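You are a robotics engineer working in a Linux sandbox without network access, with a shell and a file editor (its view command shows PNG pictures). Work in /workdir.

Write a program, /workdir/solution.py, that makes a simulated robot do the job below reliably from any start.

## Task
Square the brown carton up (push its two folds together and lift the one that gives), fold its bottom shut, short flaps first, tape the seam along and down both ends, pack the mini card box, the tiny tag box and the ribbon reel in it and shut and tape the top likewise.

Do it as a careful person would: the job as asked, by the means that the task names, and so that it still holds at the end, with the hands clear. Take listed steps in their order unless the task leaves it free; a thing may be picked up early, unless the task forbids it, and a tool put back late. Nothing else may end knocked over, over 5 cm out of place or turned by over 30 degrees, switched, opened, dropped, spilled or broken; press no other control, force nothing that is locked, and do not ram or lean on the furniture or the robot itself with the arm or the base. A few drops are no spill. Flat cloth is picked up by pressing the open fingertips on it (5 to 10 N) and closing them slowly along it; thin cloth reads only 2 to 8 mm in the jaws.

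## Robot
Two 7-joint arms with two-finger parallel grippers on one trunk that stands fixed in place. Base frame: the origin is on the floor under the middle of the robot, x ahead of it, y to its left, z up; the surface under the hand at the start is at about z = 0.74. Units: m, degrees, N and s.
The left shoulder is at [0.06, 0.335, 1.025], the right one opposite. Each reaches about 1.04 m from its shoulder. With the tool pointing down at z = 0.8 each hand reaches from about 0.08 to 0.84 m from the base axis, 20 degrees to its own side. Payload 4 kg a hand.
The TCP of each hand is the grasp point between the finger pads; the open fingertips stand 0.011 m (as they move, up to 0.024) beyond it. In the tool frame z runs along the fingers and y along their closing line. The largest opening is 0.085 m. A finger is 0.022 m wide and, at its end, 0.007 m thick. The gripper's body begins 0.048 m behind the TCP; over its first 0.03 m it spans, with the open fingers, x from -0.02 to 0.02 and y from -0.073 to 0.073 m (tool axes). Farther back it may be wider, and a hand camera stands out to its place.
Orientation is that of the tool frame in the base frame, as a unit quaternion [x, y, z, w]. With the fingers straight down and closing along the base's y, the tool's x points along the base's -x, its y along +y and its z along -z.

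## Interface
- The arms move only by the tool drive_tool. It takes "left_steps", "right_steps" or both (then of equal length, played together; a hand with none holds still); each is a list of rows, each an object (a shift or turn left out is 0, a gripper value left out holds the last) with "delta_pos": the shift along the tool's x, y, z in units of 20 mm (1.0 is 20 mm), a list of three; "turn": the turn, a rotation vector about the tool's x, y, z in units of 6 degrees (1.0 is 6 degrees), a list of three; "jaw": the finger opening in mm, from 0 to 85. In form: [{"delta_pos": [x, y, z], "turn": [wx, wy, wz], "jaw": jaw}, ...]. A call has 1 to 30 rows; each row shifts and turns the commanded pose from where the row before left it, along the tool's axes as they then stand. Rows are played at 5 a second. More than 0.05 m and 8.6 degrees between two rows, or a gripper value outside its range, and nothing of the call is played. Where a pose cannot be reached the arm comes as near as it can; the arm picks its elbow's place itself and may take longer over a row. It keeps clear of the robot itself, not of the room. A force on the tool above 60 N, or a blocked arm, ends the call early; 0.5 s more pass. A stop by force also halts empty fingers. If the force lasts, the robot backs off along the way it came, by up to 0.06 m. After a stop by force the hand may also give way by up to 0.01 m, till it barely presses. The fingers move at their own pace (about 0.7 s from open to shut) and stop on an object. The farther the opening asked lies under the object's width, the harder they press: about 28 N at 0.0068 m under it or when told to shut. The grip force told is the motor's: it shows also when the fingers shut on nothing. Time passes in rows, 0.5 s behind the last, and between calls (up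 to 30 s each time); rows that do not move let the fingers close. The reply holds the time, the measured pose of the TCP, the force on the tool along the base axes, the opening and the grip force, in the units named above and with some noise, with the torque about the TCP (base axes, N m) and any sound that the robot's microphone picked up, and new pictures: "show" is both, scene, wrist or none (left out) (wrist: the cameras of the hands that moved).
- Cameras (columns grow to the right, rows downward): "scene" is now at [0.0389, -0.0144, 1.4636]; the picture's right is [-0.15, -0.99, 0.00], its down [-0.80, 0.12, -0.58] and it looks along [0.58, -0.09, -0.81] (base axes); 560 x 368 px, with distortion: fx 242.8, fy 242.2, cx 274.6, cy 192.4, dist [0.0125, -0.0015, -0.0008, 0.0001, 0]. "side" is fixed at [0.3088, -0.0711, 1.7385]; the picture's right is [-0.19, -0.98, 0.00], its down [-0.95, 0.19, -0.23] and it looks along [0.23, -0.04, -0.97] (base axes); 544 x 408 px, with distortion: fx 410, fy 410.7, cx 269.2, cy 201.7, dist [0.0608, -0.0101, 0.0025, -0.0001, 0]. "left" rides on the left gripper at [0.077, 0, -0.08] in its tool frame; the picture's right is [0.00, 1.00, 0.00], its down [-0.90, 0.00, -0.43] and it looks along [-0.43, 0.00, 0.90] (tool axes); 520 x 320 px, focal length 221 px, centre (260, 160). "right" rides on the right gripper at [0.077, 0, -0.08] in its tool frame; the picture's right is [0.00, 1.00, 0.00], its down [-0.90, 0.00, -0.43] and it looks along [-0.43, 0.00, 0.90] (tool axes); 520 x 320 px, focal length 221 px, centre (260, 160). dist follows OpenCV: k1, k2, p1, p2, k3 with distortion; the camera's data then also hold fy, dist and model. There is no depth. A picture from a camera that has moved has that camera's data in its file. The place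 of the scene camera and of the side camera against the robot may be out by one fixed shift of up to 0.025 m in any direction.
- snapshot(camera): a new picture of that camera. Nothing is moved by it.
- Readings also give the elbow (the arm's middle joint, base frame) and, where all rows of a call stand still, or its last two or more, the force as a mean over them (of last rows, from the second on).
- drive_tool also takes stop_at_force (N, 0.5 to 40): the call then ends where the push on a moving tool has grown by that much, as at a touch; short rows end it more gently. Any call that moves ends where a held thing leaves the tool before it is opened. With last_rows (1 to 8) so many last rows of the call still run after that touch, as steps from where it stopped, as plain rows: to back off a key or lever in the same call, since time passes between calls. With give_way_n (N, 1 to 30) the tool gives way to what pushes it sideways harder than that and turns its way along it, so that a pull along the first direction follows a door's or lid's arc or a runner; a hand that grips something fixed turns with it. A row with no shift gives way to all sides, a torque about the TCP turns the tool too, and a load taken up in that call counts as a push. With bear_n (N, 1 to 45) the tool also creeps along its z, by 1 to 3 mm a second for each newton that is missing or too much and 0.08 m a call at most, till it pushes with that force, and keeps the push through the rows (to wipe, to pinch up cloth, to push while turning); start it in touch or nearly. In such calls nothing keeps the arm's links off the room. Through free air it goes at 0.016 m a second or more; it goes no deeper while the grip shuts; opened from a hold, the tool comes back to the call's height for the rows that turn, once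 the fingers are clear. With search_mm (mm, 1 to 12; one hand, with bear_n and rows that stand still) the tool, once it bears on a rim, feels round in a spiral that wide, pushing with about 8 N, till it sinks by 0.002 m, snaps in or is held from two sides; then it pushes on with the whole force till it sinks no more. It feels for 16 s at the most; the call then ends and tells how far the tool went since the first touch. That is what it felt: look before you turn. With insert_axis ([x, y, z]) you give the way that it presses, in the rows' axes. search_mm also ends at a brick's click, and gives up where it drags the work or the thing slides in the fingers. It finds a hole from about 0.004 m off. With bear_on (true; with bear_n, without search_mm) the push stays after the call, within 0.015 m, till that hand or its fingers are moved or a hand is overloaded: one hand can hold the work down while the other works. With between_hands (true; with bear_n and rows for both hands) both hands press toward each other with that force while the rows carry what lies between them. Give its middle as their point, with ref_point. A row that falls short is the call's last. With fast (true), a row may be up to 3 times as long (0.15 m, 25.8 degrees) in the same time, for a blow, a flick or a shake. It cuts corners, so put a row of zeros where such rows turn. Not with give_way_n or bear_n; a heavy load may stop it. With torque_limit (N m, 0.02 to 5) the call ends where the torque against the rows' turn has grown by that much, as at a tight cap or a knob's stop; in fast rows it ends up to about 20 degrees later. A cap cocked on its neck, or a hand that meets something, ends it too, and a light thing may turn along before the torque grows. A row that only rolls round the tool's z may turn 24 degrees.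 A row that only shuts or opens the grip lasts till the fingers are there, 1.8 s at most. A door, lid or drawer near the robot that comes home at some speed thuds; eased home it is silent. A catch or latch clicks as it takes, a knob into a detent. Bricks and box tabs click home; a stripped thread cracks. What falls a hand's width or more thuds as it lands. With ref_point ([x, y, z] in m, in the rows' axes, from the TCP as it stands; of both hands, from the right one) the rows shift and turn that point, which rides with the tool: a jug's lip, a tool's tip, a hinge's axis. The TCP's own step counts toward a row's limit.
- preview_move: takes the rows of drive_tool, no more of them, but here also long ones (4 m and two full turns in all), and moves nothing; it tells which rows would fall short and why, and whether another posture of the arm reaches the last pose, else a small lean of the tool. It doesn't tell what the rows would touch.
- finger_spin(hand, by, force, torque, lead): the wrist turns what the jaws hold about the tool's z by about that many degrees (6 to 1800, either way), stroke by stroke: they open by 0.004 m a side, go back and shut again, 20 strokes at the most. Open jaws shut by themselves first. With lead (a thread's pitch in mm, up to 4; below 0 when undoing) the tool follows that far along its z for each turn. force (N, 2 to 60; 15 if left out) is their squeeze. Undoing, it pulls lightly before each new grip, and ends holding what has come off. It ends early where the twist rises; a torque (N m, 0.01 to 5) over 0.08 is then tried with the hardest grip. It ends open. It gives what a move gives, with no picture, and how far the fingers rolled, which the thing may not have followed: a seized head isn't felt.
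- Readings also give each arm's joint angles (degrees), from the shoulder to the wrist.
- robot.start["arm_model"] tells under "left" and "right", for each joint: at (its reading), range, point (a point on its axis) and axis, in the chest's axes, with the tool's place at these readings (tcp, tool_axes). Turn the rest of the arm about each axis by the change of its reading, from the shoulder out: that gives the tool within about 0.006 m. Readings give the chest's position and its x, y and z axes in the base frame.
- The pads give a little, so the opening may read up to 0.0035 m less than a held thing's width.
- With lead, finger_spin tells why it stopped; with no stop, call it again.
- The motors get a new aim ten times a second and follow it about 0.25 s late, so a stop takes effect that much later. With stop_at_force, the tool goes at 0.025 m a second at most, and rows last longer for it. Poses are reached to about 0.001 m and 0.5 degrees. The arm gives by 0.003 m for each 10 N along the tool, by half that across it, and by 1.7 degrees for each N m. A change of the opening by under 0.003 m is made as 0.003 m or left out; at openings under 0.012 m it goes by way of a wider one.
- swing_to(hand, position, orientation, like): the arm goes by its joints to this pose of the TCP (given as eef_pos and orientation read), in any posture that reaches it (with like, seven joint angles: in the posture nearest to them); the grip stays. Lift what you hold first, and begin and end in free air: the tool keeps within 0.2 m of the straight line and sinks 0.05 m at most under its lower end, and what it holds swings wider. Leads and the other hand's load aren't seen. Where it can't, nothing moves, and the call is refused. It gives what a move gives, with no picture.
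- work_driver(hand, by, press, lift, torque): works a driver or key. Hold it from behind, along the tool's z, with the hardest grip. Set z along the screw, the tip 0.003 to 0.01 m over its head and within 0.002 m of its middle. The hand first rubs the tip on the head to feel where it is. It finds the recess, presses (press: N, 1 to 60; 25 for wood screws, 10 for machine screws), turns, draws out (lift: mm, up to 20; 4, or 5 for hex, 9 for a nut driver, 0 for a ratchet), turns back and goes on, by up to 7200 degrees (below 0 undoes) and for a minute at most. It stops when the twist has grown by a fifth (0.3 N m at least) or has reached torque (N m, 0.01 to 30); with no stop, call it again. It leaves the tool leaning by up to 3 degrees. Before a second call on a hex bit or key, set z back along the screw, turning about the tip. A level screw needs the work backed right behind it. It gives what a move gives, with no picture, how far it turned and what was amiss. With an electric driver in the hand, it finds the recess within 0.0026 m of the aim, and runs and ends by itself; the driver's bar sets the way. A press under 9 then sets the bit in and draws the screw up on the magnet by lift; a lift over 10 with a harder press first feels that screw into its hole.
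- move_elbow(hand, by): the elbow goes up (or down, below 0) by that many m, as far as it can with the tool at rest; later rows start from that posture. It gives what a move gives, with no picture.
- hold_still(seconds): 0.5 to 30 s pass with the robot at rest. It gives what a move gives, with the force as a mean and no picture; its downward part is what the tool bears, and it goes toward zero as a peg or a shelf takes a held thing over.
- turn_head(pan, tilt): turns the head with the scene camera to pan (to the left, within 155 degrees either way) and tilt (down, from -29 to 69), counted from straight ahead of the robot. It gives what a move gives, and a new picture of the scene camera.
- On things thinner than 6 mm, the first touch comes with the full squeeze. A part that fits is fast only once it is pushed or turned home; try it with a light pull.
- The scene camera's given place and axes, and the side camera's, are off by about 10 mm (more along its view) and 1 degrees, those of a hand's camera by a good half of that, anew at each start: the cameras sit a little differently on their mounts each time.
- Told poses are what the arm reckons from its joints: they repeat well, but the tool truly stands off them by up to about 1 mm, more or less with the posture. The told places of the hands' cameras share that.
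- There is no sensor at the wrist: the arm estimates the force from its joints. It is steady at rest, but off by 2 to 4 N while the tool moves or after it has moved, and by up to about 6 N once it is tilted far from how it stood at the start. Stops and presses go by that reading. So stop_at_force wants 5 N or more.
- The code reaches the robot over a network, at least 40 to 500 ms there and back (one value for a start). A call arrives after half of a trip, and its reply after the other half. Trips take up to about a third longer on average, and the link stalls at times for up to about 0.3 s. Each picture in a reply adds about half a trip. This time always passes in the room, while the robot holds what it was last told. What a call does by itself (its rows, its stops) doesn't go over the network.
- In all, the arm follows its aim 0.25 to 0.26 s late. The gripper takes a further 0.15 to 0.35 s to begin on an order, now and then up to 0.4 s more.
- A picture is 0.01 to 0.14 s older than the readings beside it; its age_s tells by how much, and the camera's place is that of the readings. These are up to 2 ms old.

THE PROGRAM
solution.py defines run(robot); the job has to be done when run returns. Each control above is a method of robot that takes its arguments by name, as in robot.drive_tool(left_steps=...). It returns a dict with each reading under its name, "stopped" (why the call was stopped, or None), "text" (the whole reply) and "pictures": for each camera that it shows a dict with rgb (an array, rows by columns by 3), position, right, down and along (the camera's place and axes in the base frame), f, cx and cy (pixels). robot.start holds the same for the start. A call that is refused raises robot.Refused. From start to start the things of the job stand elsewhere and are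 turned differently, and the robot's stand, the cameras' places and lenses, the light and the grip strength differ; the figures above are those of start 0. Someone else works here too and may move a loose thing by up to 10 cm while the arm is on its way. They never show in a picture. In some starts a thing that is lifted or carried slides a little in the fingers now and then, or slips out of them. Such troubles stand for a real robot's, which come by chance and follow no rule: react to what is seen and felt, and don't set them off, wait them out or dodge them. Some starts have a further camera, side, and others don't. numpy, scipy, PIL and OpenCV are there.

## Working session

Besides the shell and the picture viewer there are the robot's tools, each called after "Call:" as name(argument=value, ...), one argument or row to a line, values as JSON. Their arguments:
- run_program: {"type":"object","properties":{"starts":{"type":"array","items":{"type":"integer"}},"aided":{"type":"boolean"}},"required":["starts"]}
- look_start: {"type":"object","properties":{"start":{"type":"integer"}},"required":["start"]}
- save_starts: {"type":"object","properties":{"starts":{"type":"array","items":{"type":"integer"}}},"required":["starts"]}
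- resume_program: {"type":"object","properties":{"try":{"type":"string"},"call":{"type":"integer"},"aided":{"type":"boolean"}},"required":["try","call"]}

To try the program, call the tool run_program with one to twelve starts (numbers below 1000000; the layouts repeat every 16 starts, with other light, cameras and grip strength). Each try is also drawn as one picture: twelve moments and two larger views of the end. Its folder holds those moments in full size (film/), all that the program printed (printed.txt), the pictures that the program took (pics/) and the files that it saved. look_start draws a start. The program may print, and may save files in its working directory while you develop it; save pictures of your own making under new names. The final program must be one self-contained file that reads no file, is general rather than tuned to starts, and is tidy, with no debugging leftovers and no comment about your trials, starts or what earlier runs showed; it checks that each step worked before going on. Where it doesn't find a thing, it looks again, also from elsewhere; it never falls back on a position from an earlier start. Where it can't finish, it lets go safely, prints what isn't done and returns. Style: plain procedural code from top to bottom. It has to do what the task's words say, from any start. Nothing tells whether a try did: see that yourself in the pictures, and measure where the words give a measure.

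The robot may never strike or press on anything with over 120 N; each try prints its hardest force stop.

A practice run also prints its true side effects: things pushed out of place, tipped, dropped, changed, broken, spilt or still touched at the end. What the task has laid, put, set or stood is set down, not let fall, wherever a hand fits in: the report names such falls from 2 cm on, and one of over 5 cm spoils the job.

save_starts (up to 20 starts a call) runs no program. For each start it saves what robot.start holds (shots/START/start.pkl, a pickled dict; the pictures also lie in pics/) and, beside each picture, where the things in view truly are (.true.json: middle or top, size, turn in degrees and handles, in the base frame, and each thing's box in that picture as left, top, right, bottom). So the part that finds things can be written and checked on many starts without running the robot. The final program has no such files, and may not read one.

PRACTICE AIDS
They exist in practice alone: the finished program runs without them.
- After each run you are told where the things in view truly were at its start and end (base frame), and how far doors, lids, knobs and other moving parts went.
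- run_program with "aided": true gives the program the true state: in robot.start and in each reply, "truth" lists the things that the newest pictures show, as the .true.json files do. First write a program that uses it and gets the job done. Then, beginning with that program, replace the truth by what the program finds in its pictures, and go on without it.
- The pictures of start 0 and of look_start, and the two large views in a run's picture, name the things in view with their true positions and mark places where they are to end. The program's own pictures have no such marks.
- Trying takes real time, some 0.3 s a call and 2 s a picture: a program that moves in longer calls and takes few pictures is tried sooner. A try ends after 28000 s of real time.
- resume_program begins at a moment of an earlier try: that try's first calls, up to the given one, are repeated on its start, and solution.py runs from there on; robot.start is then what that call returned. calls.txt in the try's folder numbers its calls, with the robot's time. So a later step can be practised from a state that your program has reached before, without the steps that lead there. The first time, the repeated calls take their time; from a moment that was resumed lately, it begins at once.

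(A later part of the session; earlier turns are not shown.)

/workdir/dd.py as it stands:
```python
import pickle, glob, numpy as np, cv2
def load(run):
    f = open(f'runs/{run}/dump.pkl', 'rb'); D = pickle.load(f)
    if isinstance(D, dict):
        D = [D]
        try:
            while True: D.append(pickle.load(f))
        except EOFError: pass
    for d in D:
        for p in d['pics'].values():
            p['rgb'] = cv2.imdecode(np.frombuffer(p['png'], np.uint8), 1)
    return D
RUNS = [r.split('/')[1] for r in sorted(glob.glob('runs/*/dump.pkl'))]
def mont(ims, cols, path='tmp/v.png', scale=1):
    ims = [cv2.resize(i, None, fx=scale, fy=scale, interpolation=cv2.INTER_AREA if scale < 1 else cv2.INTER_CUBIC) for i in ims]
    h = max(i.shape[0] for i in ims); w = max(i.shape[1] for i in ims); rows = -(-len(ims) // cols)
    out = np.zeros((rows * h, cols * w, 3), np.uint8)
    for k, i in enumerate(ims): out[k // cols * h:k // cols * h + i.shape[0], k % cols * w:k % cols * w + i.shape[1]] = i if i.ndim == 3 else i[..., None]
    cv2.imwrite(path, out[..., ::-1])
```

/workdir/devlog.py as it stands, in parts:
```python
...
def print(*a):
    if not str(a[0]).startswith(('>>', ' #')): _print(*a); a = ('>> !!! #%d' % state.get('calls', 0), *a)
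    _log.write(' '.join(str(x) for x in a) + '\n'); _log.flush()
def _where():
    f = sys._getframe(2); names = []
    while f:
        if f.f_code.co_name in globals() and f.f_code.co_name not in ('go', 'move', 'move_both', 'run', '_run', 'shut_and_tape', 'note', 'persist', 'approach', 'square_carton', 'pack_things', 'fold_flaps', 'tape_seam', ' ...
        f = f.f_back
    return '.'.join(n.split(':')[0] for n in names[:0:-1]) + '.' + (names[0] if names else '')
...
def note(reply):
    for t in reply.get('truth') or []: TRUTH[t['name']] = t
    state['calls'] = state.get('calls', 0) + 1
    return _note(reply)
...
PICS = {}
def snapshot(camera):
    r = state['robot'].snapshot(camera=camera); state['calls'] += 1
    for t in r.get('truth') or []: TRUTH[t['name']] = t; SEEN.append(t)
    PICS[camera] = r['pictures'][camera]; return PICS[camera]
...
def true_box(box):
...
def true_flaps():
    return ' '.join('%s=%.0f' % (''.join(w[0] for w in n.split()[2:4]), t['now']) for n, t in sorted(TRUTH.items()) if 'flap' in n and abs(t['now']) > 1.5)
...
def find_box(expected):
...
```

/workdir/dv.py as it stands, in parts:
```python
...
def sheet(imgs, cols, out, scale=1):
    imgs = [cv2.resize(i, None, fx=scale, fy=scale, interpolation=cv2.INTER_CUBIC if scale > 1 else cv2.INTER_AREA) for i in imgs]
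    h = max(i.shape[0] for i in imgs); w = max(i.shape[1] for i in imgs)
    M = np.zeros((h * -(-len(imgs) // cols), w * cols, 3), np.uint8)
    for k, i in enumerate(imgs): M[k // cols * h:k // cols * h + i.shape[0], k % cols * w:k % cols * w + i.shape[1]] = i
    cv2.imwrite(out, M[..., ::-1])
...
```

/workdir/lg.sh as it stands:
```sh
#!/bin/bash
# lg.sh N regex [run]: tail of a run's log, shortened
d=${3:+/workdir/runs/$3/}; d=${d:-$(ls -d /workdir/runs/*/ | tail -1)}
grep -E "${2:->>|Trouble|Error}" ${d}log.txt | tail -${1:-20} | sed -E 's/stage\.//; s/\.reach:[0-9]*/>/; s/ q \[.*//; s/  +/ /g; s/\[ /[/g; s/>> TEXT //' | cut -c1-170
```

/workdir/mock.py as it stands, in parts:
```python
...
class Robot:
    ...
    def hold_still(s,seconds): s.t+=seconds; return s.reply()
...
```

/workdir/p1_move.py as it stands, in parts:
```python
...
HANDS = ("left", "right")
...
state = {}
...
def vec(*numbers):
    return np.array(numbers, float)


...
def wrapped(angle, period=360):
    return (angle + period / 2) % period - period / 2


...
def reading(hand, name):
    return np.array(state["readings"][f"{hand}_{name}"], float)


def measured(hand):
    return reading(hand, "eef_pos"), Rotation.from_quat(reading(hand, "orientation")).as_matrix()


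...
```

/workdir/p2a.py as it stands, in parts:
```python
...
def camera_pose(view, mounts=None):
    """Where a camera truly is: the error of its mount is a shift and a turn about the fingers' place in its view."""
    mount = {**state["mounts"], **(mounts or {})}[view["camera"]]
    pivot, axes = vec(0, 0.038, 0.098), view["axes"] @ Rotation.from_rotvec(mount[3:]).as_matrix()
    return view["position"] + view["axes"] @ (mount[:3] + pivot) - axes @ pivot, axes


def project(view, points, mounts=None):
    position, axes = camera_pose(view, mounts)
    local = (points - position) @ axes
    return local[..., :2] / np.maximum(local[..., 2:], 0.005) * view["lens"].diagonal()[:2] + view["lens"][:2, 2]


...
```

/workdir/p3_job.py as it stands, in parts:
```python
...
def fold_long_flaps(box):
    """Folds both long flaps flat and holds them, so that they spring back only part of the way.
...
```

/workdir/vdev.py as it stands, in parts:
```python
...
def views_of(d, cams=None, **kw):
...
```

```bash
cd /workdir; cat > rs.py <<'E'
#!/usr/bin/env python3
"""rs.py RUN STATE_N codefile|code : builds solution.py that goes on from a saved state"""
import sys, os, base64, zlib
run, n, code = sys.argv[1:4]
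if os.path.exists(code): code = open(code).read()
blob = base64.b64encode(zlib.compress(open(f'runs/{run}/state_{n}.pkl', 'rb').read())).decode()
src = ''.join(open(f).read() for f in ('p1_move.py', 'p2a.py', 'p2b.py', 'p3_job.py', 'devlog.py'))
src += f'''

import base64, zlib
BLOB = {blob!r}
def peek(tag=''):
    snapshot('scene'); PICS.clear(); t = true_box(state['box'])
    print('>> peek', tag, '#%d' % state['calls'], t['centre'][:2].round(3), 'y%.1f a%.1f z%.3f r%.0f' % (t['yaw'], t['angle'], t['z'], t['roll']), true_flaps(), 'L', reading('left', 'force').round(1), 'R', reading('right', 'force').round(1))
def _run(robot):
    state.clear(); state.update(pickle.loads(zlib.decompress(base64.b64decode(BLOB))))
    state.update(robot=robot, readings=dict(robot.start))
    note(robot.hold_still(seconds=0.5))
    state['aim'] = {{hand: measured(hand) for hand in HANDS}}
    exec({code!r}, globals())
'''
open('solution.py', 'w').write(src)
E
cat > x1.py <<'E'
box = find_box({**state['box'], 'flaps': (88, 88, 0, 0)})
_go2 = go
def go(ways, **kw):
    r = _go2(ways, **kw)
    if 'fold_long' in _where() and 'reach' not in _where(): peek(_where()[-5:])
    return r
_move = move
def move(hand, *way, **kw):
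    if len(way) > 6:
        for i in range(0, len(way), 2): r = go({hand: list(way[i:i + 2])}, **kw)
        return r
    return _move(hand, *way, **kw)
find_box(fold_long_flaps(box))
E
python3 rs.py 050_start0 98 x1.py; python3 -c "import solution"
```

```text
(no output)
```

Call:
resume_program(
  try="050_start0",
  call=111,
  aided=true,
)

```text
start 0: the program ran to its end; ended at 469 s after 46 calls; force stops 0; side effects: none; picture: runs/051_start0/film.png
truly, at the start (base frame, m): brown carton middle [0.481, -0.077, 0.742], turned -83.0 degrees; mini card box middle [0.633, 0.079, 0.756], turned 9.0 degrees; brown carton inside top [0.442, -0.082, 0.811], turned -83.0 degrees; tiny tag box middle [0.503, 0.1, 0.754], turned 144.0 degrees; ribbon reel middle [0.764, 0.078, 0.753], turned -167.0 degrees; brown carton back top flap middle [0.576, -0.202, 0.75], turned to 0.0 degrees (shut 90.0, open 0.0); brown carton back wall middle [0.497, -0.211, 0.75], turned to 178.0 degrees (shut 90.0, open 0.0); brown carton back bottom flap middle [0.417, -0.221, 0.75], turned to 0.0 degrees (shut 90.0, open 0.0); red tape gun middle [0.538, -0.52, 0.769], turned 5.0 degrees; brown carton front top flap middle [0.56, -0.068, 0.742], turned to 0.0 degrees (shut 90.0, open 0.0); brown carton left top flap middle [0.553, -0.041, 0.748], turned to 0.0 degrees (shut 90.0, open 0.0); brown carton left wall middle [0.478, -0.05, 0.748], turned to 2.0 degrees (shut 90.0, open 0.0); brown carton front bottom flap middle [0.401, -0.087, 0.742], turned to 0.0 degrees (shut 90.0, open 0.0); carton leaflet middle [0.878, -0.221, 0.873], turned -81.0 degrees; brown carton left bottom flap middle [0.402, -0.059, 0.748], turned to 0.0 degrees (shut 90.0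, open 0.0)
truly, at the end (base frame, m): brown carton middle [0.445, -0.078, 0.854], turned -158.0 degrees; mini card box middle [0.633, 0.079, 0.756], turned 9.0 degrees; brown carton inside top [0.47, -0.142, 0.894], turned -158.0 degrees; tiny tag box middle [0.503, 0.1, 0.754], turned 144.0 degrees; ribbon reel middle [0.764, 0.078, 0.753], turned -167.0 degrees; brown carton front bottom flap middle [0.455, -0.103, 0.921], turned to 51.7 degrees (shut 90.0, open 0.0); brown carton back bottom flap middle [0.489, -0.208, 0.934], turned to 1.5 degrees (shut 90.0, open 0.0); brown carton left bottom flap middle [0.525, -0.119, 0.896], turned to 89.3 degrees (shut 90.0, open 0.0); brown carton right bottom flap middle [0.41, -0.168, 0.893], turned to 93.8 degrees (shut 90.0, open 0.0); brown carton left wall middle [0.557, -0.108, 0.854], turned to 87.1 degrees (shut 90.0, open 0.0); brown carton right wall middle [0.377, -0.179, 0.854], turned to 87.1 degrees (shut 90.0, open 0.0); brown carton back wall middle [0.49, -0.209, 0.854], turned to 92.9 degrees (shut 90.0, open 0.0); brown carton front top flap middle [0.445, -0.079, 0.774], turned to 1.7 degrees (shut 90.0, open 0.0); brown carton left top flap middle [0.557, -0.108, 0.778], turned to -0.0 degrees (shut 90.0, open 0.0); brown carton right top flap middle [0.377, -0.179, 0.778], turned to 0.0 degrees (shut 90.0, open 0.0); brown carton back top flap middle [0.49, -0.209, 0.774], turned to -0.1 degrees (shut 90.0, open 0.0)
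truly, parts that move: brown carton back top flap turns from 90 (shut) to 0 (open) degrees: 0 at the start, -1.3 to 3.5 on the way, -0.1 at the end; brown carton back wall turns from 90 (shut) to 0 (open) degrees: 178 at the start, 45 to 178 on the way, 92.9 at the end; brown carton back bottom flap turns from 90 (shut) to 0 (open) degrees: 0 at the start, -1 to 11.3 on the way, 1.5 at the end; brown carton front top flap turns from 90 (shut) to 0 (open) degrees: 0 at the start, 0 to 14.2 on the way, 1.7 at the end; brown carton left top flap turns from 90 (shut) to 0 (open) degrees: 0 at the start, 0 to 0 on the way, -0 at the end; brown carton left wall turns from 90 (shut) to 0 (open) degrees: 2 at the start, 2 to 135 on the way, 87.1 at the end; brown carton front bottom flap turns from 90 (shut) to 0 (open) degrees: 0 at the start, -1.5 to 90.3 on the way, 51.7 at the end; brown carton left bottom flap turns from 90 (shut) to 0 (open) degrees: 0 at the start, 0 to 145.4 on the way, 89.3 at the end
```

```bash
cd /workdir; grep -E "peek|box" runs/051_start0/log.txt | cut -c1-190
```

```text
 #100 t391 find_box.find_box.park.reach:375 r [ 0.36 -0.6   1.09] e [0 0 0] 0.4 F [1 0 0] T [-0.1  0.  -0.1] g0.0 q [-83  21 -60  83  18  86  24]
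 #101 t393 find_box.find_box.reach:375 l [ 0.458 -0.083  1.101] e [0 0 0] 0.3 F [ 2 -3  3] T [ 0.8  0.2 -0. ] g85.3 q [ 18  18 -22  87 -20  48  48]
>> #103 t393 box inv [ 0.491 -0.203] y201 a88 [91 85 -1 -2]   s0.34  d [-2 10] -3 | e [1 0] 0 0  lb=88 rb=94
>> peek :1397 #111 [ 0.49  -0.203] y201.0 a87.9 z0.854 r-90 lb=88 rb=94 L [ 1.7 -0.6  3. ] R [1.8 2.6 0.9]
>> peek :1398 #113 [ 0.491 -0.202] y202.0 a87.9 z0.854 r-90 lb=88 rb=94 L [ 1.7 -0.4  3. ] R [1.9 2.  0. ]
>> peek :1399 #115 [ 0.491 -0.204] y202.0 a87.7 z0.854 r-90 bt=2 fb=8 lb=88 rb=94 L [-1.5  2.8  1.8] R [ 3.2 -2.2  0.6]
>> peek :1399 #117 [ 0.493 -0.205] y202.0 a87.2 z0.854 r-90 bt=4 fb=29 lb=88 rb=94 L [-2.3  5.8  6.9] R [ 3.8 -4.3  1.5]
>> peek :1399 #119 [ 0.493 -0.206] y202.0 a87.1 z0.854 r-90 bt=2 fb=56 lb=89 rb=94 L [-1.5  6.5  6.9] R [ 3.5 -4.2  1.3]
>> peek :1399 #121 [ 0.493 -0.205] y202.0 a87.1 z0.854 r-90 fb=82 ft=2 lb=89 rb=94 L [-0.7  3.1  9.8] R [ 3.1 -2.6  0.9]
>> peek :1402 #123 [ 0.492 -0.204] y202.0 a87.1 z0.854 r-90 fb=90 ft=2 lb=90 rb=94 L [-0.5  2.5 10.5] R [ 2.1 -1.8  1. ]
>> peek :1403 #125 [ 0.493 -0.205] y202.0 a87.1 z0.854 r-90 fb=90 ft=2 lb=90 rb=94 L [0.8 0.4 9.4] R [ 1.5  1.9 -0.6]
>> peek :1404 #127 [ 0.492 -0.202] y202.0 a87.1 z0.854 r-90 bb=9 fb=90 ft=4 lb=90 rb=94 L [-0.8  2.6  9.6] R [ 2.7 -1.7  0.9]
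>> peek :1404 #129 [ 0.486 -0.188] y202.0 a87.1 z0.853 r-89 bb=11 fb=90 ft=14 lb=90 rb=94 L [-0.8  1.5  8.7] R [ 2.8 -3.6  3.8]
>> peek :1404 #131 [ 0.472 -0.155] y202.0 a87.1 z0.854 r-90 bb=3 fb=74 ft=3 lb=89 rb=94 L [ 0.2 -0.5  5.8] R [ 2.7 -0.6 -0.7]
>> peek :1404 #133 [ 0.468 -0.143] y202.0 a87.1 z0.854 r-90 bb=2 fb=76 ft=3 lb=89 rb=94 L [ 0.3 -0.2  6.3] R [4.9 0.  1.8]
>> peek :1404 #135 [ 0.467 -0.141] y202.0 a87.1 z0.854 r-90 bb=2 fb=77 ft=3 lb=89 rb=94 L [ 0.4 -0.3  6.3] R [ 1.1  0.6 -0.2]
>> peek :1406 #138 [ 0.468 -0.143] y202.0 a87.1 z0.854 r-90 fb=52 ft=2 lb=89 rb=94 L [ 1.3 -2.2  0.6] R [2.8 2.5 0.1]
 #139 t458 find_box.find_box.park.reach:378 r [ 0.528 -0.355  1.091] e [ 0 -1  1] 0.3 F [2 2 0] T [-0.3  0.1 -0.2] g0.0 q [-42  45 -60  57   9 103 -78]
 #140 swing find_box.find_box.park.reach:379 right [-85.  23. -64.  83.  21.  87.  21.] [-86.  24. -66.  83.  22.  87.  20.]
 #141 t464 find_box.find_box.park.reach:380 r [ 0.36 -0.6   1.09] e [0 0 0] 0.3 F [2 1 1] T [-0.1  0.4  0.1] g0.0 q [-86  24 -66  83  22  87  20]
 #142 t468 find_box.find_box.reach:375 l [ 0.458 -0.073  1.101] e [1 0 0] 0.1 F [0 0 3] T [ 0.2 -0.  -0.1] g85.3 q [ 20  17 -18  88 -22  49  50]
>> #144 t468 box inv [ 0.468 -0.145] y202 a88 [90 88 48  2]   s0.35  d [-23  59] 0 | e [ 0 -1] -0 1  fb=52 ft=2 lb=89 rb=94
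```

```bash
cd /workdir; for s in 2 15 10; do echo == $s; grep -B7 -A3 "slipped" runs/050_start$s/log.txt | sed -E 's/ q \[.*//; s/  +/ /g' | cut -c1-200; done; grep "tape gun s" runs/050_start2/log.txt | cut -c1-100| head -14;  grep "tape gun s" runs/050_start15/log.txt | cut -c1-100 | head -14
```

```text
== 2
 #268 t823 .lay_tape:1590 r [ 0.277 -0.285 1.002] e [-1 -1 1] 1.0 F [-4 -2 -7] T [-0. 0.2 0.2] g22.0
 #269 t824 .lay_tape:1590 r [ 0.296 -0.275 1.018] e [-3 -1 0] 0.5 F [-7 -4 -4] T [-0.1 0.1 -0. ] g22.0
 # TEXT heard: snap
 #270 t826 .lay_tape:1593 r [ 0.261 -0.294 1.018] e [-1 -1 0] 0.1 F [ 2 1 -6] T [ 0.3 -0.1 0.6] g22.0
 #271 t830 .lay_tape:1594 r [ 0.419 -0.44 1.12 ] e [-1 0 0] 0.2 F [ 0 2 -1] T [-0.1 -0.4 0.2] g0.0
>> STOPPED stopped in row 15 (right hand): the held thing left the tool; the commanded pose is now the measured one
 # TEXT heard: thud
>> !!! #271 tape_seam: the tape gun has slipped out of the fingers
 #272 t833 .withdraw:1729 l [ 0.527 -0.125 1.09 ] e [0 0 0] 0.0 F [-2 1 2] T [ 0.2 -0.2 0.1] g0.0
 #273 swing find_box.find_box.park.reach:379 right [-85. 23. -64. 83. 21. 87. 21.] [-85. 24. -65. 82. 21. 87. 21.]
 #274 t839 find_box.find_box.park.reach:380 r [ 0.36 -0.6 1.09] e [0 0 0] 0.1 F [ 2 -2 -2] T [ 0.3 0.4 -0. ] g0.0
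== 15
 #288 t923 take_gun.grip:1444 r [ 0.431 -0.501 0.767] e [-1 1 0] 0.1 F [ 1 -2 0] T [0.5 0.2 0.1] g50.4
 #289 t924 take_gun.grip.set_jaws:324 r [ 0.431 -0.501 0.767] e [-1 0 0] 0.1 F [ 2 -2 1] T [0.5 0.3 0. ] g22.0
 #291 t930 .take_gun:1500 r [ 0.465 -0.506 0.88 ] e [-1 0 0] 0.3 F [-1 0 -5] T [ 0.2 0.2 -0.1] g22.0
 #292 t931 take_gun.set_jaws:324 r [ 0.465 -0.506 0.88 ] e [-1 0 -1] 0.0 F [ 0 1 -5] T [-0.1 0.5 -0.1] g22.0
 #294 t936 .take_gun:1503 r [ 0.431 -0.456 1.099] e [ 11 -16 -21] 55.3 F [1 0 0] T [ 0.3 0.1 -0.2] g11.7
>> STOPPED stopped in row 16 (right hand): the held thing left the tool; the commanded pose is now the measured one
 # TEXT heard: thud
>> !!! #294 tape_seam: the tape gun has slipped out of the fingers
 #295 t939 find_box.find_box.park.reach:375 r [ 0.36 -0.6 1.09] e [0 0 0] 0.3 F [0 0 0] T [ 0.3 -0. -0.1] g0.0
 #296 t940 find_box.find_box.reach:375 l [ 0.455 -0.08 1.101] e [0 0 0] 0.2 F [-1 -2 1] T [ 0.3 -0.1 0. ] g85.1
>> #298 t940 box inv [ 0.479 -0.151] y206 a88 [93 83 49 36] s0.35 d [-11 59] 2 | e [-2 -1] 0 0 bb=37 fb=51 ft=2 lb=88 rb=94
== 10
>> #314 tape gun s0.40 m0.74 [ 0.403 -0.507] y13 e [ 1 -1] 0
 #315 t1035 take_gun.reach:375 r [ 0.356 -0.535 0.836] e [ 0 0 -1] 0.3 F [-1 0 1] T [-0.1 -0.2 -0.1] g50.0
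>> again s0.41
 #317 t1041 take_gun.grip:1444 r [ 0.357 -0.535 0.766] e [ 1 1 -1] 0.3 F [2 0 2] T [-0.2 0.2 -0. ] g50.0
 #318 t1042 take_gun.grip.set_jaws:324 r [ 0.356 -0.535 0.766] e [ 1 1 -1] 0.3 F [2 0 2] T [-0.3 0.2 -0. ] g21.8
 #321 t1048 .take_gun:1500 r [ 0.389 -0.528 0.88 ] e [0 0 0] 0.4 F [0 2 0] T [-0.4 -0.1 -0.2] g18.9
 #322 t1049 take_gun.set_jaws:324 r [ 0.389 -0.528 0.88 ] e [0 0 0] 0.4 F [0 2 0] T [-0.4 -0.1 -0.2] g0.0
>> !!! #322 tape_seam: the tape gun has slipped out of the fingers
 #323 t1052 .withdraw:1729 r [ 0.389 -0.527 1.09 ] e [0 1 0] 0.0 F [1 0 1] T [ 0.1 0. -0.1] g0.0
 #324 t1054 find_box.find_box.park.reach:375 r [ 0.36 -0.599 1.09 ] e [0 1 0] 0.3 F [2 0 0] T [-0.1 0.1 -0.1] g0.0
 #325 t1055 find_box.find_box.reach:375 l [0.386 0.005 1.101] e [0 0 0] 0.1 F [ 1 -2 -1] T [0.4 0.2 0. ] g85.1
>> #29 tape gun s0.39 m0.88 [ 0.463 -0.389] y16 e [1 0] 0
>> #177 tape gun s0.41 m0.76 [ 0.463 -0.39 ] y16 e [ 1 -1] 0
>> #206 tape gun s0.40 m0.80 [ 0.467 -0.389] y16 e [2 0] 0
>> #228 tape gun s0.41 m0.75 [ 0.467 -0.39 ] y16 e [ 2 -1] 0
>> #280 tape gun s0.04 None ?
>> #285 tape gun s0.07 None ?
>> #287 tape gun s0.06 None ?
>> #289 tape gun s0.06 None ?
>> #291 tape gun s0.06 None ?
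>> #293 tape gun s0.06 None ?
>> #300 tape gun s0.03 None ?
>> #306 tape gun s0.06 None ?
>> #308 tape gun s0.07 None ?
>> #310 tape gun s0.07 None ?
>> #28 tape gun s0.39 m0.88 [ 0.487 -0.491] y352 e [2 0] 0
>> #285 tape gun s0.43 m0.73 [ 0.486 -0.492] y352 e [ 1 -1] 0
>> #314 tape gun s0.14 None ?
>> #320 tape gun s0.14 None ?
>> #322 tape gun s0.14 None ?
>> #324 tape gun s0.14 None ?
>> #328 tape gun s0.14 None ?
>> #330 tape gun s0.14 None ?
>> #337 tape gun s0.13 None ?
>> #342 tape gun s0.13 None ?
>> #344 tape gun s0.13 None ?
>> #347 tape gun s0.13 None ?
>> #349 tape gun s0.13 None ?
>> #351 tape gun s0.13 None ?
```

View /workdir/runs/050_start2/film.png

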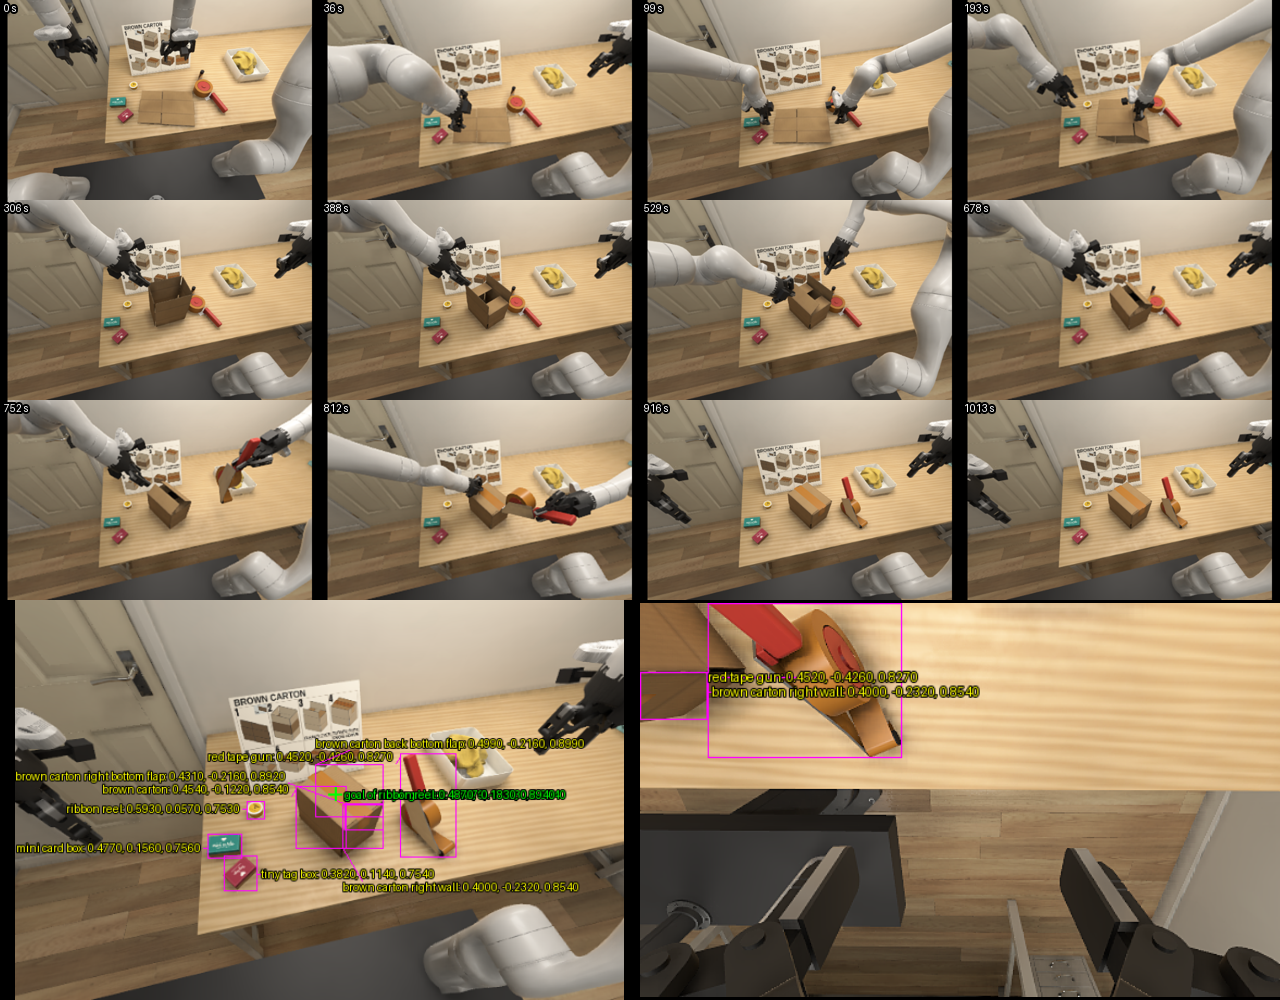

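```bash
cd /workdir; cat dv.py | head -40; python3 - <<'E'
import dd
for s in (15,2):
    R=dd.load(f'050_start{s}')
    for i,r in enumerate(R):
        if r['tag']=='gun' and r.get('found') is None: print(s,i,r['call'],list(r['pics']),r['truth']['red tape gun']); break
E
```

```text
import sys, pickle, cv2, numpy as np
def load(run):
    D = pickle.load(open(f'runs/{run}/dump.pkl', 'rb'))
    for d in D:
        for p in d['pics'].values(): p['rgb'] = cv2.imdecode(np.frombuffer(p['png'], np.uint8), 1)
    return D
def sheet(imgs, cols, out, scale=1):
    imgs = [cv2.resize(i, None, fx=scale, fy=scale, interpolation=cv2.INTER_CUBIC if scale > 1 else cv2.INTER_AREA) for i in imgs]
    h = max(i.shape[0] for i in imgs); w = max(i.shape[1] for i in imgs)
    M = np.zeros((h * -(-len(imgs) // cols), w * cols, 3), np.uint8)
    for k, i in enumerate(imgs): M[k // cols * h:k // cols * h + i.shape[0], k % cols * w:k % cols * w + i.shape[1]] = i
    cv2.imwrite(out, M[..., ::-1])
if __name__ == '__main__':
    D = load(sys.argv[1])
    if len(sys.argv) == 2: print(' '.join('%d:%s#%d%s' % (i, d['tag'], d['call'], ''.join(c[0] for c in d['pics'])) for i, d in enumerate(D)))
    else:
        imgs = []
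        for a in sys.argv[4:]:
            a, _, crop = a.partition('@'); c = {'s': 'scene', 'l': 'left', 'r': 'right'}[a[-1]]; i = D[int(a[:-1])]['pics'][c]['rgb'].copy()
            if crop: l, t, r, b = map(int, crop.split(',')); i = i[t:b, l:r].copy()
            cv2.putText(i, a, (3, 12), 0, .4, (255, 255, 0)); imgs.append(i)
        sheet(imgs, int(sys.argv[2]), 'tmp/v.png', float(sys.argv[3]))
15 41 314 ['right'] {'name': 'red tape gun', 'centre': [0.491, -0.331, 0.767], 'size': [0.307, 0.125, 0.058], 'yaw': 15.0, 'tilt': 176, 'foot_top_z': [0.727, 0.808], 'handles': [[0.396, -0.338, 0.761]]}
2 39 280 ['right'] {'name': 'red tape gun', 'centre': [0.452, -0.426, 0.827], 'size': [0.307, 0.125, 0.058], 'yaw': -158.0, 'tilt': 90, 'foot_top_z': [0.671, 0.983], 'handles': [[0.497, -0.407, 0.908]]}
```

```bash
cd /workdir; python3 - <<'E'
import dd, dv
I=[]
for s in (15,2):
    R=dd.load(f'050_start{s}')
    g=[r for r in R if r['tag']=='gun' and r.get('found') is None][:6]
    print([(r['call'],list(r['pics'])) for r in g])
    I+= [g[0]['pics']['right']['rgb'], g[1]['pics']['right']['rgb'], g[1]['pics']['scene']['rgb'][24:344,20:540]]
dv.sheet(I,3,'tmp/v.png',1)
E
```

```text
[(314, ['right']), (320, ['scene', 'right']), (322, ['right']), (324, ['right']), (328, ['right']), (330, ['right'])]
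[(280, ['right']), (285, ['scene', 'right']), (287, ['right']), (289, ['right']), (291, ['right']), (293, ['right'])]
```

View /workdir/tmp/v.png

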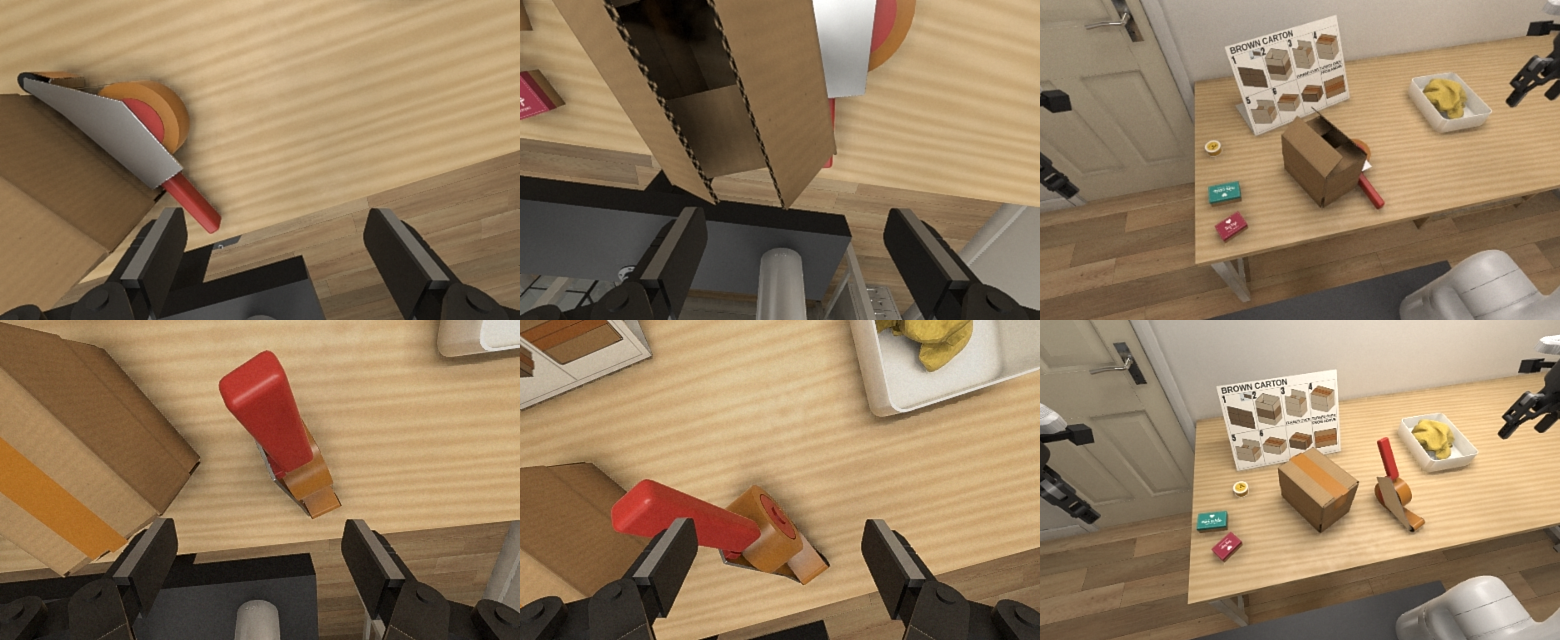

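```bash
cd /workdir; ./lg.sh 300 '>>' 050_start7 | grep -v -E "again|put_in_place|== " | tail -48 | cut -c1-150
```

```text
>> press 5.4
>> #318 held s0.36 [-59. -17. -7.] 30 e [-2. 2. -0.]
>> press 6.6
>> #334 tape gun s0.43 m0.76 [0.414 -0.483] y343 e [-1 -1] 0
>> #340 t1101 box inv [0.457 -0.125] y218 a88 [88 85 64 59] s0.24 (s0 0.22) d [2 -2] 1 | e [-1 0] -0 0 bb=90 fb=90 ft=6 lb=90 rb=96
>> !!! #340 tape_seam: the look after it shows it undone
>> #344 t1119 box inv [0.456 -0.125] y218 a87 [84 78 66 59] s0.24 d [0 0] -0 | e [-1 0] -0 -0 bb=90 fb=90 ft=6 lb=90 rb=96
>> #346 tape gun s0.43 m0.76 [0.414 -0.483] y343 e [-1 -1] 0
>> #357 held s0.33 [-59. -17. -7.] 31 e [-1. 3. -0.]
>> #360 t1162 box inv [0.456 -0.125] y218 a87 [86 86 66 59] s0.24 (s0 0.23) d [0 0] 0 | e [-1 0] -0 -0 bb=90 fb=90 ft=6 lb=90 rb=96
>> glance here 67/381 there 50/340 d [0 -1] 0.4 e [-2 0]
>> #367 held s0.38 [-58. -16. -6.] 30 e [-1. -0. -1.]
>> press 7.0
>> press 5.6
>> #380 held s0.37 [-59. -17. -7.] 30 e [-3. 2. -0.]
>> press 5.9
>> #397 tape gun s0.41 m0.74 [0.416 -0.486] y345 e [-1 -1] 1
>> #401 t1286 box inv [0.458 -0.126] y219 a87 [90 90 90 90] TAPED s0.23 d [1 0] 1 | e [-1 0] 0 -0 bb=90 fb=90 ft=6 lb=90 rb=96
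>> glance turn_over here 160/771 there 160/771 d [1 -1] 1.1 e [0 0]
>> #423 t1371 box upr [0.453 -0.126] y218 a92 [1 0 3 2] s0.30 d [-1 -2] 2 | e [0 -2] 0 -0 bb=90 fb=90 ft=5 lb=90 rb=94
>> glance here 281/964 there 281/964 d [-1 0] 0.4 e [-1 -2]
>> #438 t1420 box upr [0.452 -0.125] y218 a92 [1 0 -24 -26] s0.32 d [-1 0] 0 | e [-1 -1] 0 -0 bb=90 bt=-24 fb=90 ft=-24 lb=90 rb=94
>> #440 mini card box s0.40 m0.80 [0.451 0.077] y15 e [0 0] 1
>> glance here 217/793 there 217/793 d [0 1] -0.0 e [-1 1]
>> #464 t1490 box upr [0.452 -0.126] y218 a93 [1 0 -24 -25] m s0.31 d [1 -2] -0 | e [-1 -1] -0 0 bb=90 bt=-24 fb=90 ft=-24 lb=90 rb=90
>> #466 tiny tag box s0.34 m0.81 [0.326 0.102] y167 e [-2 0] 1
>> glance here 219/802 there 220/803 d [-2 1] 0.1 e [-3 0]
>> #485 t1546 box upr [0.452 -0.125] y218 a92 [1 0 -24 -25] mt s0.31 d [2 -1] 0 | e [-1 -1] 0 -0 bb=90 bt=-24 fb=90 ft=-24 lb=90 rb=90
>> glance pack here 237/702 there 237/702 d [-1 1] 0.1 e [-2 0]
>> #497 ribbon reel s0.29 m0.80 [0.526 0.162] y0 e [0 0] -0
>> glance here 180/633 there 181/633 d [0 3] 0.2 e [-2 1]
>> #518 t1627 box upr [0.453 -0.118] y218 a92 [1 1 -24 -25] mtr s0.30 d [1 4] -0 | e [0 0] 0 -0 bb=90 bt=-24 fb=90 ft=-24 lb=90 rb=90
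>> glance here 131/432 there 131/432 d [0 1] -0.4 e [0 0]
>> #533 t1692 box upr [0.455 -0.119] y220 a92 [85 83 -24 -25] r s0.35 d [2 -1] 2 | e [-1 -2] 0 -0 bb=90 bt=-24 fb=90 ft=-24 lb=90 lt=85 rb=90 rt=82
>> glance here 210/640 there 210/640 d [0 0] 0.1 e [-1 -2]
>> #556 t1778 box upr [0.444 -0.107] y222 a92 [87 84 51 49] s0.36 d [-11 12] 1 | e [0 -1] 1 0 bb=90 bt=49 fb=90 ft=53 lb=90 lt=88 rb=90 rt=88
>> #558 tape gun s0.41 m0.74 [0.416 -0.486] y345 e [-1 -1] 1
>> #568 held s0.37 [-60. -17. -5.] 32 e [-2. 2. -1.]
>> #573 t1822 box upr [0.444 -0.107] y222 a92 [86 84 50 49] s0.37 d [0 0] 0 | e [0 -1] 1 0 bb=90 bt=49 fb=90 ft=53 lb=90 lt=88 rb=90 rt=88
>> glance here 124/401 there 124/401 d [-1 0] 0.2 e [-1 0]
>> #579 held s0.39 [-59. -16. -5.] 32 e [-1. 0. -0.]
>> press 6.5
>> #591 held s0.39 [-60. -16. -5.] 31 e [-1. 2. 0.]
>> press 9.6
>> press 6.8
>> #609 tape gun s0.41 m0.71 [0.42 -0.487] y345 e [-1 -1] 0
>> #615 t1944 box upr [0.442 -0.11 ] y221 a92 [90 90 90 90] TAPED s0.27 d [-1 -3] -1 | e [-2 -1] 0 -0 bb=90 bt=90 fb=90 ft=90 lb=90 lt=90 rb=90 rt=90
>> END real 3882 s card [0.499, -0.07, 0.763] y134 t0 | tag [0.397, -0.159, 0.761] y-48 t0 | reel [0.449, -0.116, 0.757] y-147 t0 | tape [0.421, -0.48
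```

```bash
cd /workdir; ./lg.sh 300 '>>' 050_start10 | grep -v -E "again|put_in_place|== |held|press" | tail -33 | cut -c1-150; grep -h "swing" runs/050_start{3,7,10}/log.txt | grep -E "pack\.reach|take_gun|lay_tape|put_gun" | awk '{print $3}' | sort | uniq -c
```

```text
>> #357 tape gun s0.41 m0.72 [0.408 -0.507] y13 e [2 -1] 0
>> #362 t1156 box inv [0.423 -0.149] y204 a88 [91 85 62 49] s0.34 d [2 -23] -8 | e [0 0] 0 0 bb=51 fb=53 ft=8 lb=89 rb=92
>> #383 t1217 box inv [0.429 -0.139] y212 a87 [91 86 50 50] s0.35 d [0 -1] 0 | e [0 -2] 0 0 bb=51 fb=53 ft=8 lb=89 rb=92
>> #385 tape gun s0.40 m0.73 [0.407 -0.507] y13 e [1 -1] 0
>> #399 t1258 box inv [0.429 -0.139] y212 a87 [92 86 51 50] s0.36 d [0 0] -0 | e [0 -1] 0 0 bb=51 fb=53 ft=8 lb=89 rb=92
>> glance here 117/354 there 88/381 d [1 0] 0.1 e [1 0]
>> #435 tape gun s0.40 m0.71 [0.412 -0.505] y13 e [2 0] 0
>> #439 t1370 box inv [0.429 -0.139] y214 a87 [90 90 90 90] TAPED s0.25 d [-1 -1] 1 | e [-2 -1] -0 -1 bb=90 fb=90 ft=7 lb=90 rb=92
>> glance turn_over here 149/788 there 147/785 d [1 0] 1.6 e [0 -2]
>> #459 t1444 box upr [0.426 -0.142] y213 a92 [1 0 4 3] s0.34 d [-2 -5] 1 | e [1 -3] -0 -0 bb=90 fb=90 ft=6 lb=90 rb=90
>> glance here 315/959 there 315/959 d [0 1] 0.2 e [0 -2]
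>> #476 t1491 box upr [0.426 -0.143] y213 a93 [1 0 -22 -26] s0.35 d [0 -1] -0 | e [0 -3] -0 0 bb=90 bt=-25 fb=90 ft=-24 lb=90 rb=90
>> #478 mini card box s0.31 m0.74 [0.453 0.074] y92 e [1 -2] 0
>> glance here 205/778 there 205/778 d [0 2] 0.1 e [0 -1]
>> #499 t1547 box upr [0.426 -0.144] y212 a93 [1 0 -23 -26] m s0.33 d [0 -2] -0 | e [0 -3] -1 0 bb=90 bt=-25 fb=90 ft=-24 lb=90 rb=90
>> #501 tiny tag box s0.35 m0.78 [0.328 0.034] y113 e [1 -1] -0
>> glance here 189/782 there 189/782 d [-2 2] 0.3 e [-2 -2]
>> #520 t1597 box upr [0.426 -0.143] y212 a93 [1 0 -23 -26] mt s0.32 d [2 -1] -0 | e [0 -3] -1 0 bb=90 bt=-25 fb=90 ft=-24 lb=90 rb=90
>> glance pack here 191/670 there 191/670 d [-1 2] 0.3 e [-1 -1]
>> #532 ribbon reel s0.26 m0.96 [0.628 0.102] y0 e [1 -1] -0
>> glance here 155/614 there 154/613 d [0 3] 0.4 e [-1 -1]
>> #553 t1672 box upr [0.427 -0.137] y213 a93 [1 0 -23 -25] mtr s0.30 d [0 4] -0 | e [1 -2] -0 0 bb=90 bt=-25 fb=90 ft=-24 lb=90 rb=90
>> glance here 149/430 there 149/430 d [0 1] 0.1 e [0 -1]
>> #569 t1740 box upr [0.428 -0.138] y215 a93 [86 85 -22 -26] r s0.38 d [1 -2] 2 | e [0 -3] -0 0 bb=90 bt=-25 fb=90 ft=-23 lb=90 lt=85 rb=90 rt=82
>> glance here 223/686 there 223/686 d [-1 2] 0.4 e [-1 -1]
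>> #597 t1839 box upr [0.406 -0.106] y214 a91 [88 86 47 37] r s0.35 d [-22 32] -0 | e [0 -1] 0 -1 bb=90 bt=37 fb=90 ft=50 lb=90 lt=88 rb=90 rt=87
>> #611 t1880 box upr [0.43 -0.139] y212 a91 [88 86 46 38] s0.35 d [2 -1] 0 | e [0 -1] 0 -1 bb=90 bt=37 fb=90 ft=50 lb=90 lt=88 rb=90 rt=87
>> #613 tape gun s0.40 m0.71 [0.412 -0.505] y13 e [2 0] 0
>> #628 t1922 box upr [0.43 -0.139] y212 a91 [88 86 46 38] s0.36 d [0 0] -0 | e [0 -1] 0 -1 bb=90 bt=37 fb=90 ft=50 lb=90 lt=88 rb=90 rt=87
>> glance here 28/375 there 99/380 d [5 -6] 3.3 e [-2 -2]
>> #669 tape gun s0.40 m0.69 [0.418 -0.504] y14 e [1 0] 0
>> #675 t2050 box upr [0.433 -0.152] y214 a92 [90 90 90 90] TAPED s0.30 d [-2 -7] -1 | e [-1 -2] 0 0 bb=90 bt=90 fb=90 ft=90 lb=90 lt=90 rb=90 rt=90
>> END real 4331 s card [0.493, -0.117, 0.763] y126 t0 | tag [0.384, -0.193, 0.761] y127 t0 | reel [0.44, -0.158, 0.757] y-8 t0 | tape [0.417, -0.504,
      7 lay_tape.reach:379
      2 pack.reach:379
      1 take_gun.reach:379
```

```bash
cd /workdir; cat vdev.py | head -60; cat dd.py
```

```text
# offline harness for the vision code
import sys, pickle, json, time
import numpy as np
np.set_printoptions(precision=4, suppress=True, linewidth=200)
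from dd import load, RUNS, mont
for f in ('p1_move.py','p2a.py','p2b.py','p3_job.py','devarm.py'): exec(compile(open(f).read(),f,'exec'))
state.update(things={},loads={},box={'centre':vec(0,0,0),'yaw':0})
load_arms(ARM0)
def reset(): state['mounts']={c:np.zeros(6) for c in ('left','right','scene','side')}
reset()
_post={}
def views_of(d, cams=None, **kw):
    r={}
    for h,(p,R,g) in d['hands'].items():
        q=d.get('joints',{}).get(h)
        if q is None:
            k=(h,tuple(p.round(2)),tuple(R.round(1).ravel()))
            if k not in _post:
                f=postures(h,(p,R)); _post[k]=max(f,key=lambda q:q[5]>0) if f else vec(*ARM0['arm_model'][h]['at'])
            q=_post[k]
        r.update({h+'_eef_pos':p,h+'_orientation':Rotation.from_matrix(R).as_quat(),h+'_finger_gap':g/1000,h+'_joint angles':q})
    state['readings']=r
    return [prepared(c,p,**kw) for c,p in d['pics'].items() if cams is None or c in cams]
def overlay(view, shapes, scale=2, crop=None, mask=True, mounts=None):
    im=view['rgb'].copy()
    if mask: im[~view['open']]=(im[~view['open']]*.6+(0,0,90)).astype(np.uint8)
    im=cv2.resize(im,None,fx=scale,fy=scale,interpolation=cv2.INTER_CUBIC); allp=[]
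    for shape,col in zip(shapes,((0,255,0),(255,0,255),(0,255,255))):
        p=edge_pixels(view,corners_of(shape),*visible_edges(shape,view,4),mounts)[0]; allp.append(p)
        for x,y in (p+.5)*scale-.5:
            if abs(x)<5e3 and abs(y)<5e3: cv2.circle(im,(int(x*4),int(y*4)),3,col,-1,cv2.LINE_AA,2)
    if crop=='auto':
        p=np.vstack(allp); lo=(p.min(0)-12).clip(0); hi=p.max(0)+12; crop=(*lo,*hi)
    if crop is not None: l,t,r,b=[int(c*scale) for c in crop]; im=im[t:b,l:r]
    return im
def tthing(d,n): t=d['truth'][n]; return {'centre':at_height(t['centre'],0),'yaw':t['yaw']}
def tflat(d):
    c=tthing(d,'brown carton'); return {'stand':'lying','centre':c['centre']+.0675*heading(c['yaw']),'yaw':c['yaw'],'angle':2.0}
def tflaps(d,b):
    key='bottom flap' if b['stand']=='inverted' else 'top flap'; F=[t for n,t in d['truth'].items() if key in n]
    out=[]
    for a,r in((0,.095),(180,.095),(-90,.0675),(90,.0675)):
        p=b['centre']+r*heading(b['yaw']+a); t=min(F,key=lambda t:np.linalg.norm((t['pivot']-p)[:2]))
        out.append(t['now'])
    return np.array(out)
def start_of(r): return r[4:]
MOUNTS=pickle.load(open('tmp/mounts.pkl','rb'))
def use(r): state['mounts']={**state['mounts'],**MOUNTS[r[4:]]}
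def clean(b): return {k:b[k] for k in('stand','centre','yaw','angle','flaps') if k in b}
def shot(s):
    st=pickle.load(open(f'shots/{s}/start.pkl','rb')); T={}
    for c in ('left','right','side','scene'):
        try: T.update({t['name']:t for t in json.load(open(f'shots/{s}/pics/000_{c}.true.json'))['things']})
        except FileNotFoundError: pass
    return {'tag':'start','pics':st['pictures'],'truth':T,'joints':{h:vec(*st[h+'_joint angles']) for h in HANDS},
      'hands':{h:(vec(*st[h+'_eef_pos']),Rotation.from_quat(st[h+'_orientation']).as_matrix(),85.3) for h in HANDS}}
SHOTS=list(range(16))+list(range(200,220))
SURVEYS=['030_start0','030_start10','030_start12']+['038_start%d'%s for s in(101,102,103,104,105,110,115)]+['043_start106']
def survey_dump(s): return shot(s) if isinstance(s,int) else [d for d in load(s) if d['tag']=='survey'][0]
try: SV=pickle.load(open('tmp/surveys.pkl','rb'))
import pickle, glob, numpy as np, cv2
def load(run):
    f = open(f'runs/{run}/dump.pkl', 'rb'); D = pickle.load(f)
    if isinstance(D, dict):
        D = [D]
        try:
            while True: D.append(pickle.load(f))
        except EOFError: pass
    for d in D:
        for p in d['pics'].values():
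            p['rgb'] = cv2.imdecode(np.frombuffer(p['png'], np.uint8), 1)
    return D
RUNS = [r.split('/')[1] for r in sorted(glob.glob('runs/*/dump.pkl'))]
def mont(ims, cols, path='tmp/v.png', scale=1):
    ims = [cv2.resize(i, None, fx=scale, fy=scale, interpolation=cv2.INTER_AREA if scale < 1 else cv2.INTER_CUBIC) for i in ims]
    h = max(i.shape[0] for i in ims); w = max(i.shape[1] for i in ims); rows = -(-len(ims) // cols)
    out = np.zeros((rows * h, cols * w, 3), np.uint8)
    for k, i in enumerate(ims): out[k // cols * h:k // cols * h + i.shape[0], k % cols * w:k % cols * w + i.shape[1]] = i if i.ndim == 3 else i[..., None]
    cv2.imwrite(path, out[..., ::-1])
```

```bash
cd /workdir; cat > g1.py <<'E'
from vdev import *
import glob
def load_state(run):
    f=max(glob.glob(f'runs/{run}/state_*.pkl'),key=lambda s:int(s.split('_')[-1][:-4])); st=pickle.load(open(f,'rb')); state.update(st); state['mounts']['side']=np.zeros(6)
def tgun(d):
    g=d['truth']['red tape gun']; c=vec(*g['centre']); hd=vec(*g['handles'][0])-c
    from scipy.optimize import least_squares
    best=None
    for r0 in Rotation.random(30,random_state=1):
        def res(x):
            G=Rotation.from_rotvec(x).as_matrix()
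            return np.r_[(G@vec(-.0928,-.017,0)-hd)/.0005,(np.degrees(np.arccos(G[2,2]))-g['tilt'])/.4,wrapped(np.degrees(np.arctan2(G[1,0],G[0,0]))-g['yaw'])/.4*np.hypot(G[0,0],G[1,0])]
        s=least_squares(res,r0.as_rotvec())
        if best is None or s.cost<best.cost: best=s
    return c,Rotation.from_rotvec(best.x).as_matrix()
if __name__=='__main__':
    I=[]
    for s in (15,2):
        run=f'050_start{s}'; load_state(run)
        g=[r for r in load(run) if r['tag']=='gun' and r.get('found') is None]
        c,G=tgun(g[0]); print(c,G.round(3))
        for d in g[:6]:
            v=views_of(d,['right'])[0]
            # rectified picture on the plate's plane
            y,x=np.mgrid[90:-90:-.5,-170:170:.5]/1000
            P=c+np.dstack([x,y,0*x-.029])@G.T
            if (camera_pose(v)[0]-c)@G[:,2]<-.05:
                im=cv2.remap(v['rgb'],project(v,P).astype(np.float32),None,cv2.INTER_CUBIC)
                for k in range(-160,170,20): cv2.line(im,((k+170)*2,0),((k+170)*2,360),(0,255,0) if k else (255,255,0),1) if k%40==0 else None
                for k in range(-80,90,40): cv2.line(im,(0,(90-k)*2),(680,(90-k)*2),(0,255,0) if k else (255,255,0),1)
                I.append(im)
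    mont(I[:6],2)
E
export OMP_NUM_THREADS=1; python3 g1.py
```

```text
[ 0.491 -0.331  0.767] [[ 0.965  0.256  0.06 ]
 [ 0.254 -0.967  0.035]
 [ 0.067 -0.018 -0.998]]
[ 0.452 -0.426  0.827] [[-0.326 -0.862 -0.388]
 [-0.136 -0.364  0.922]
 [-0.935  0.354  0.001]]
```

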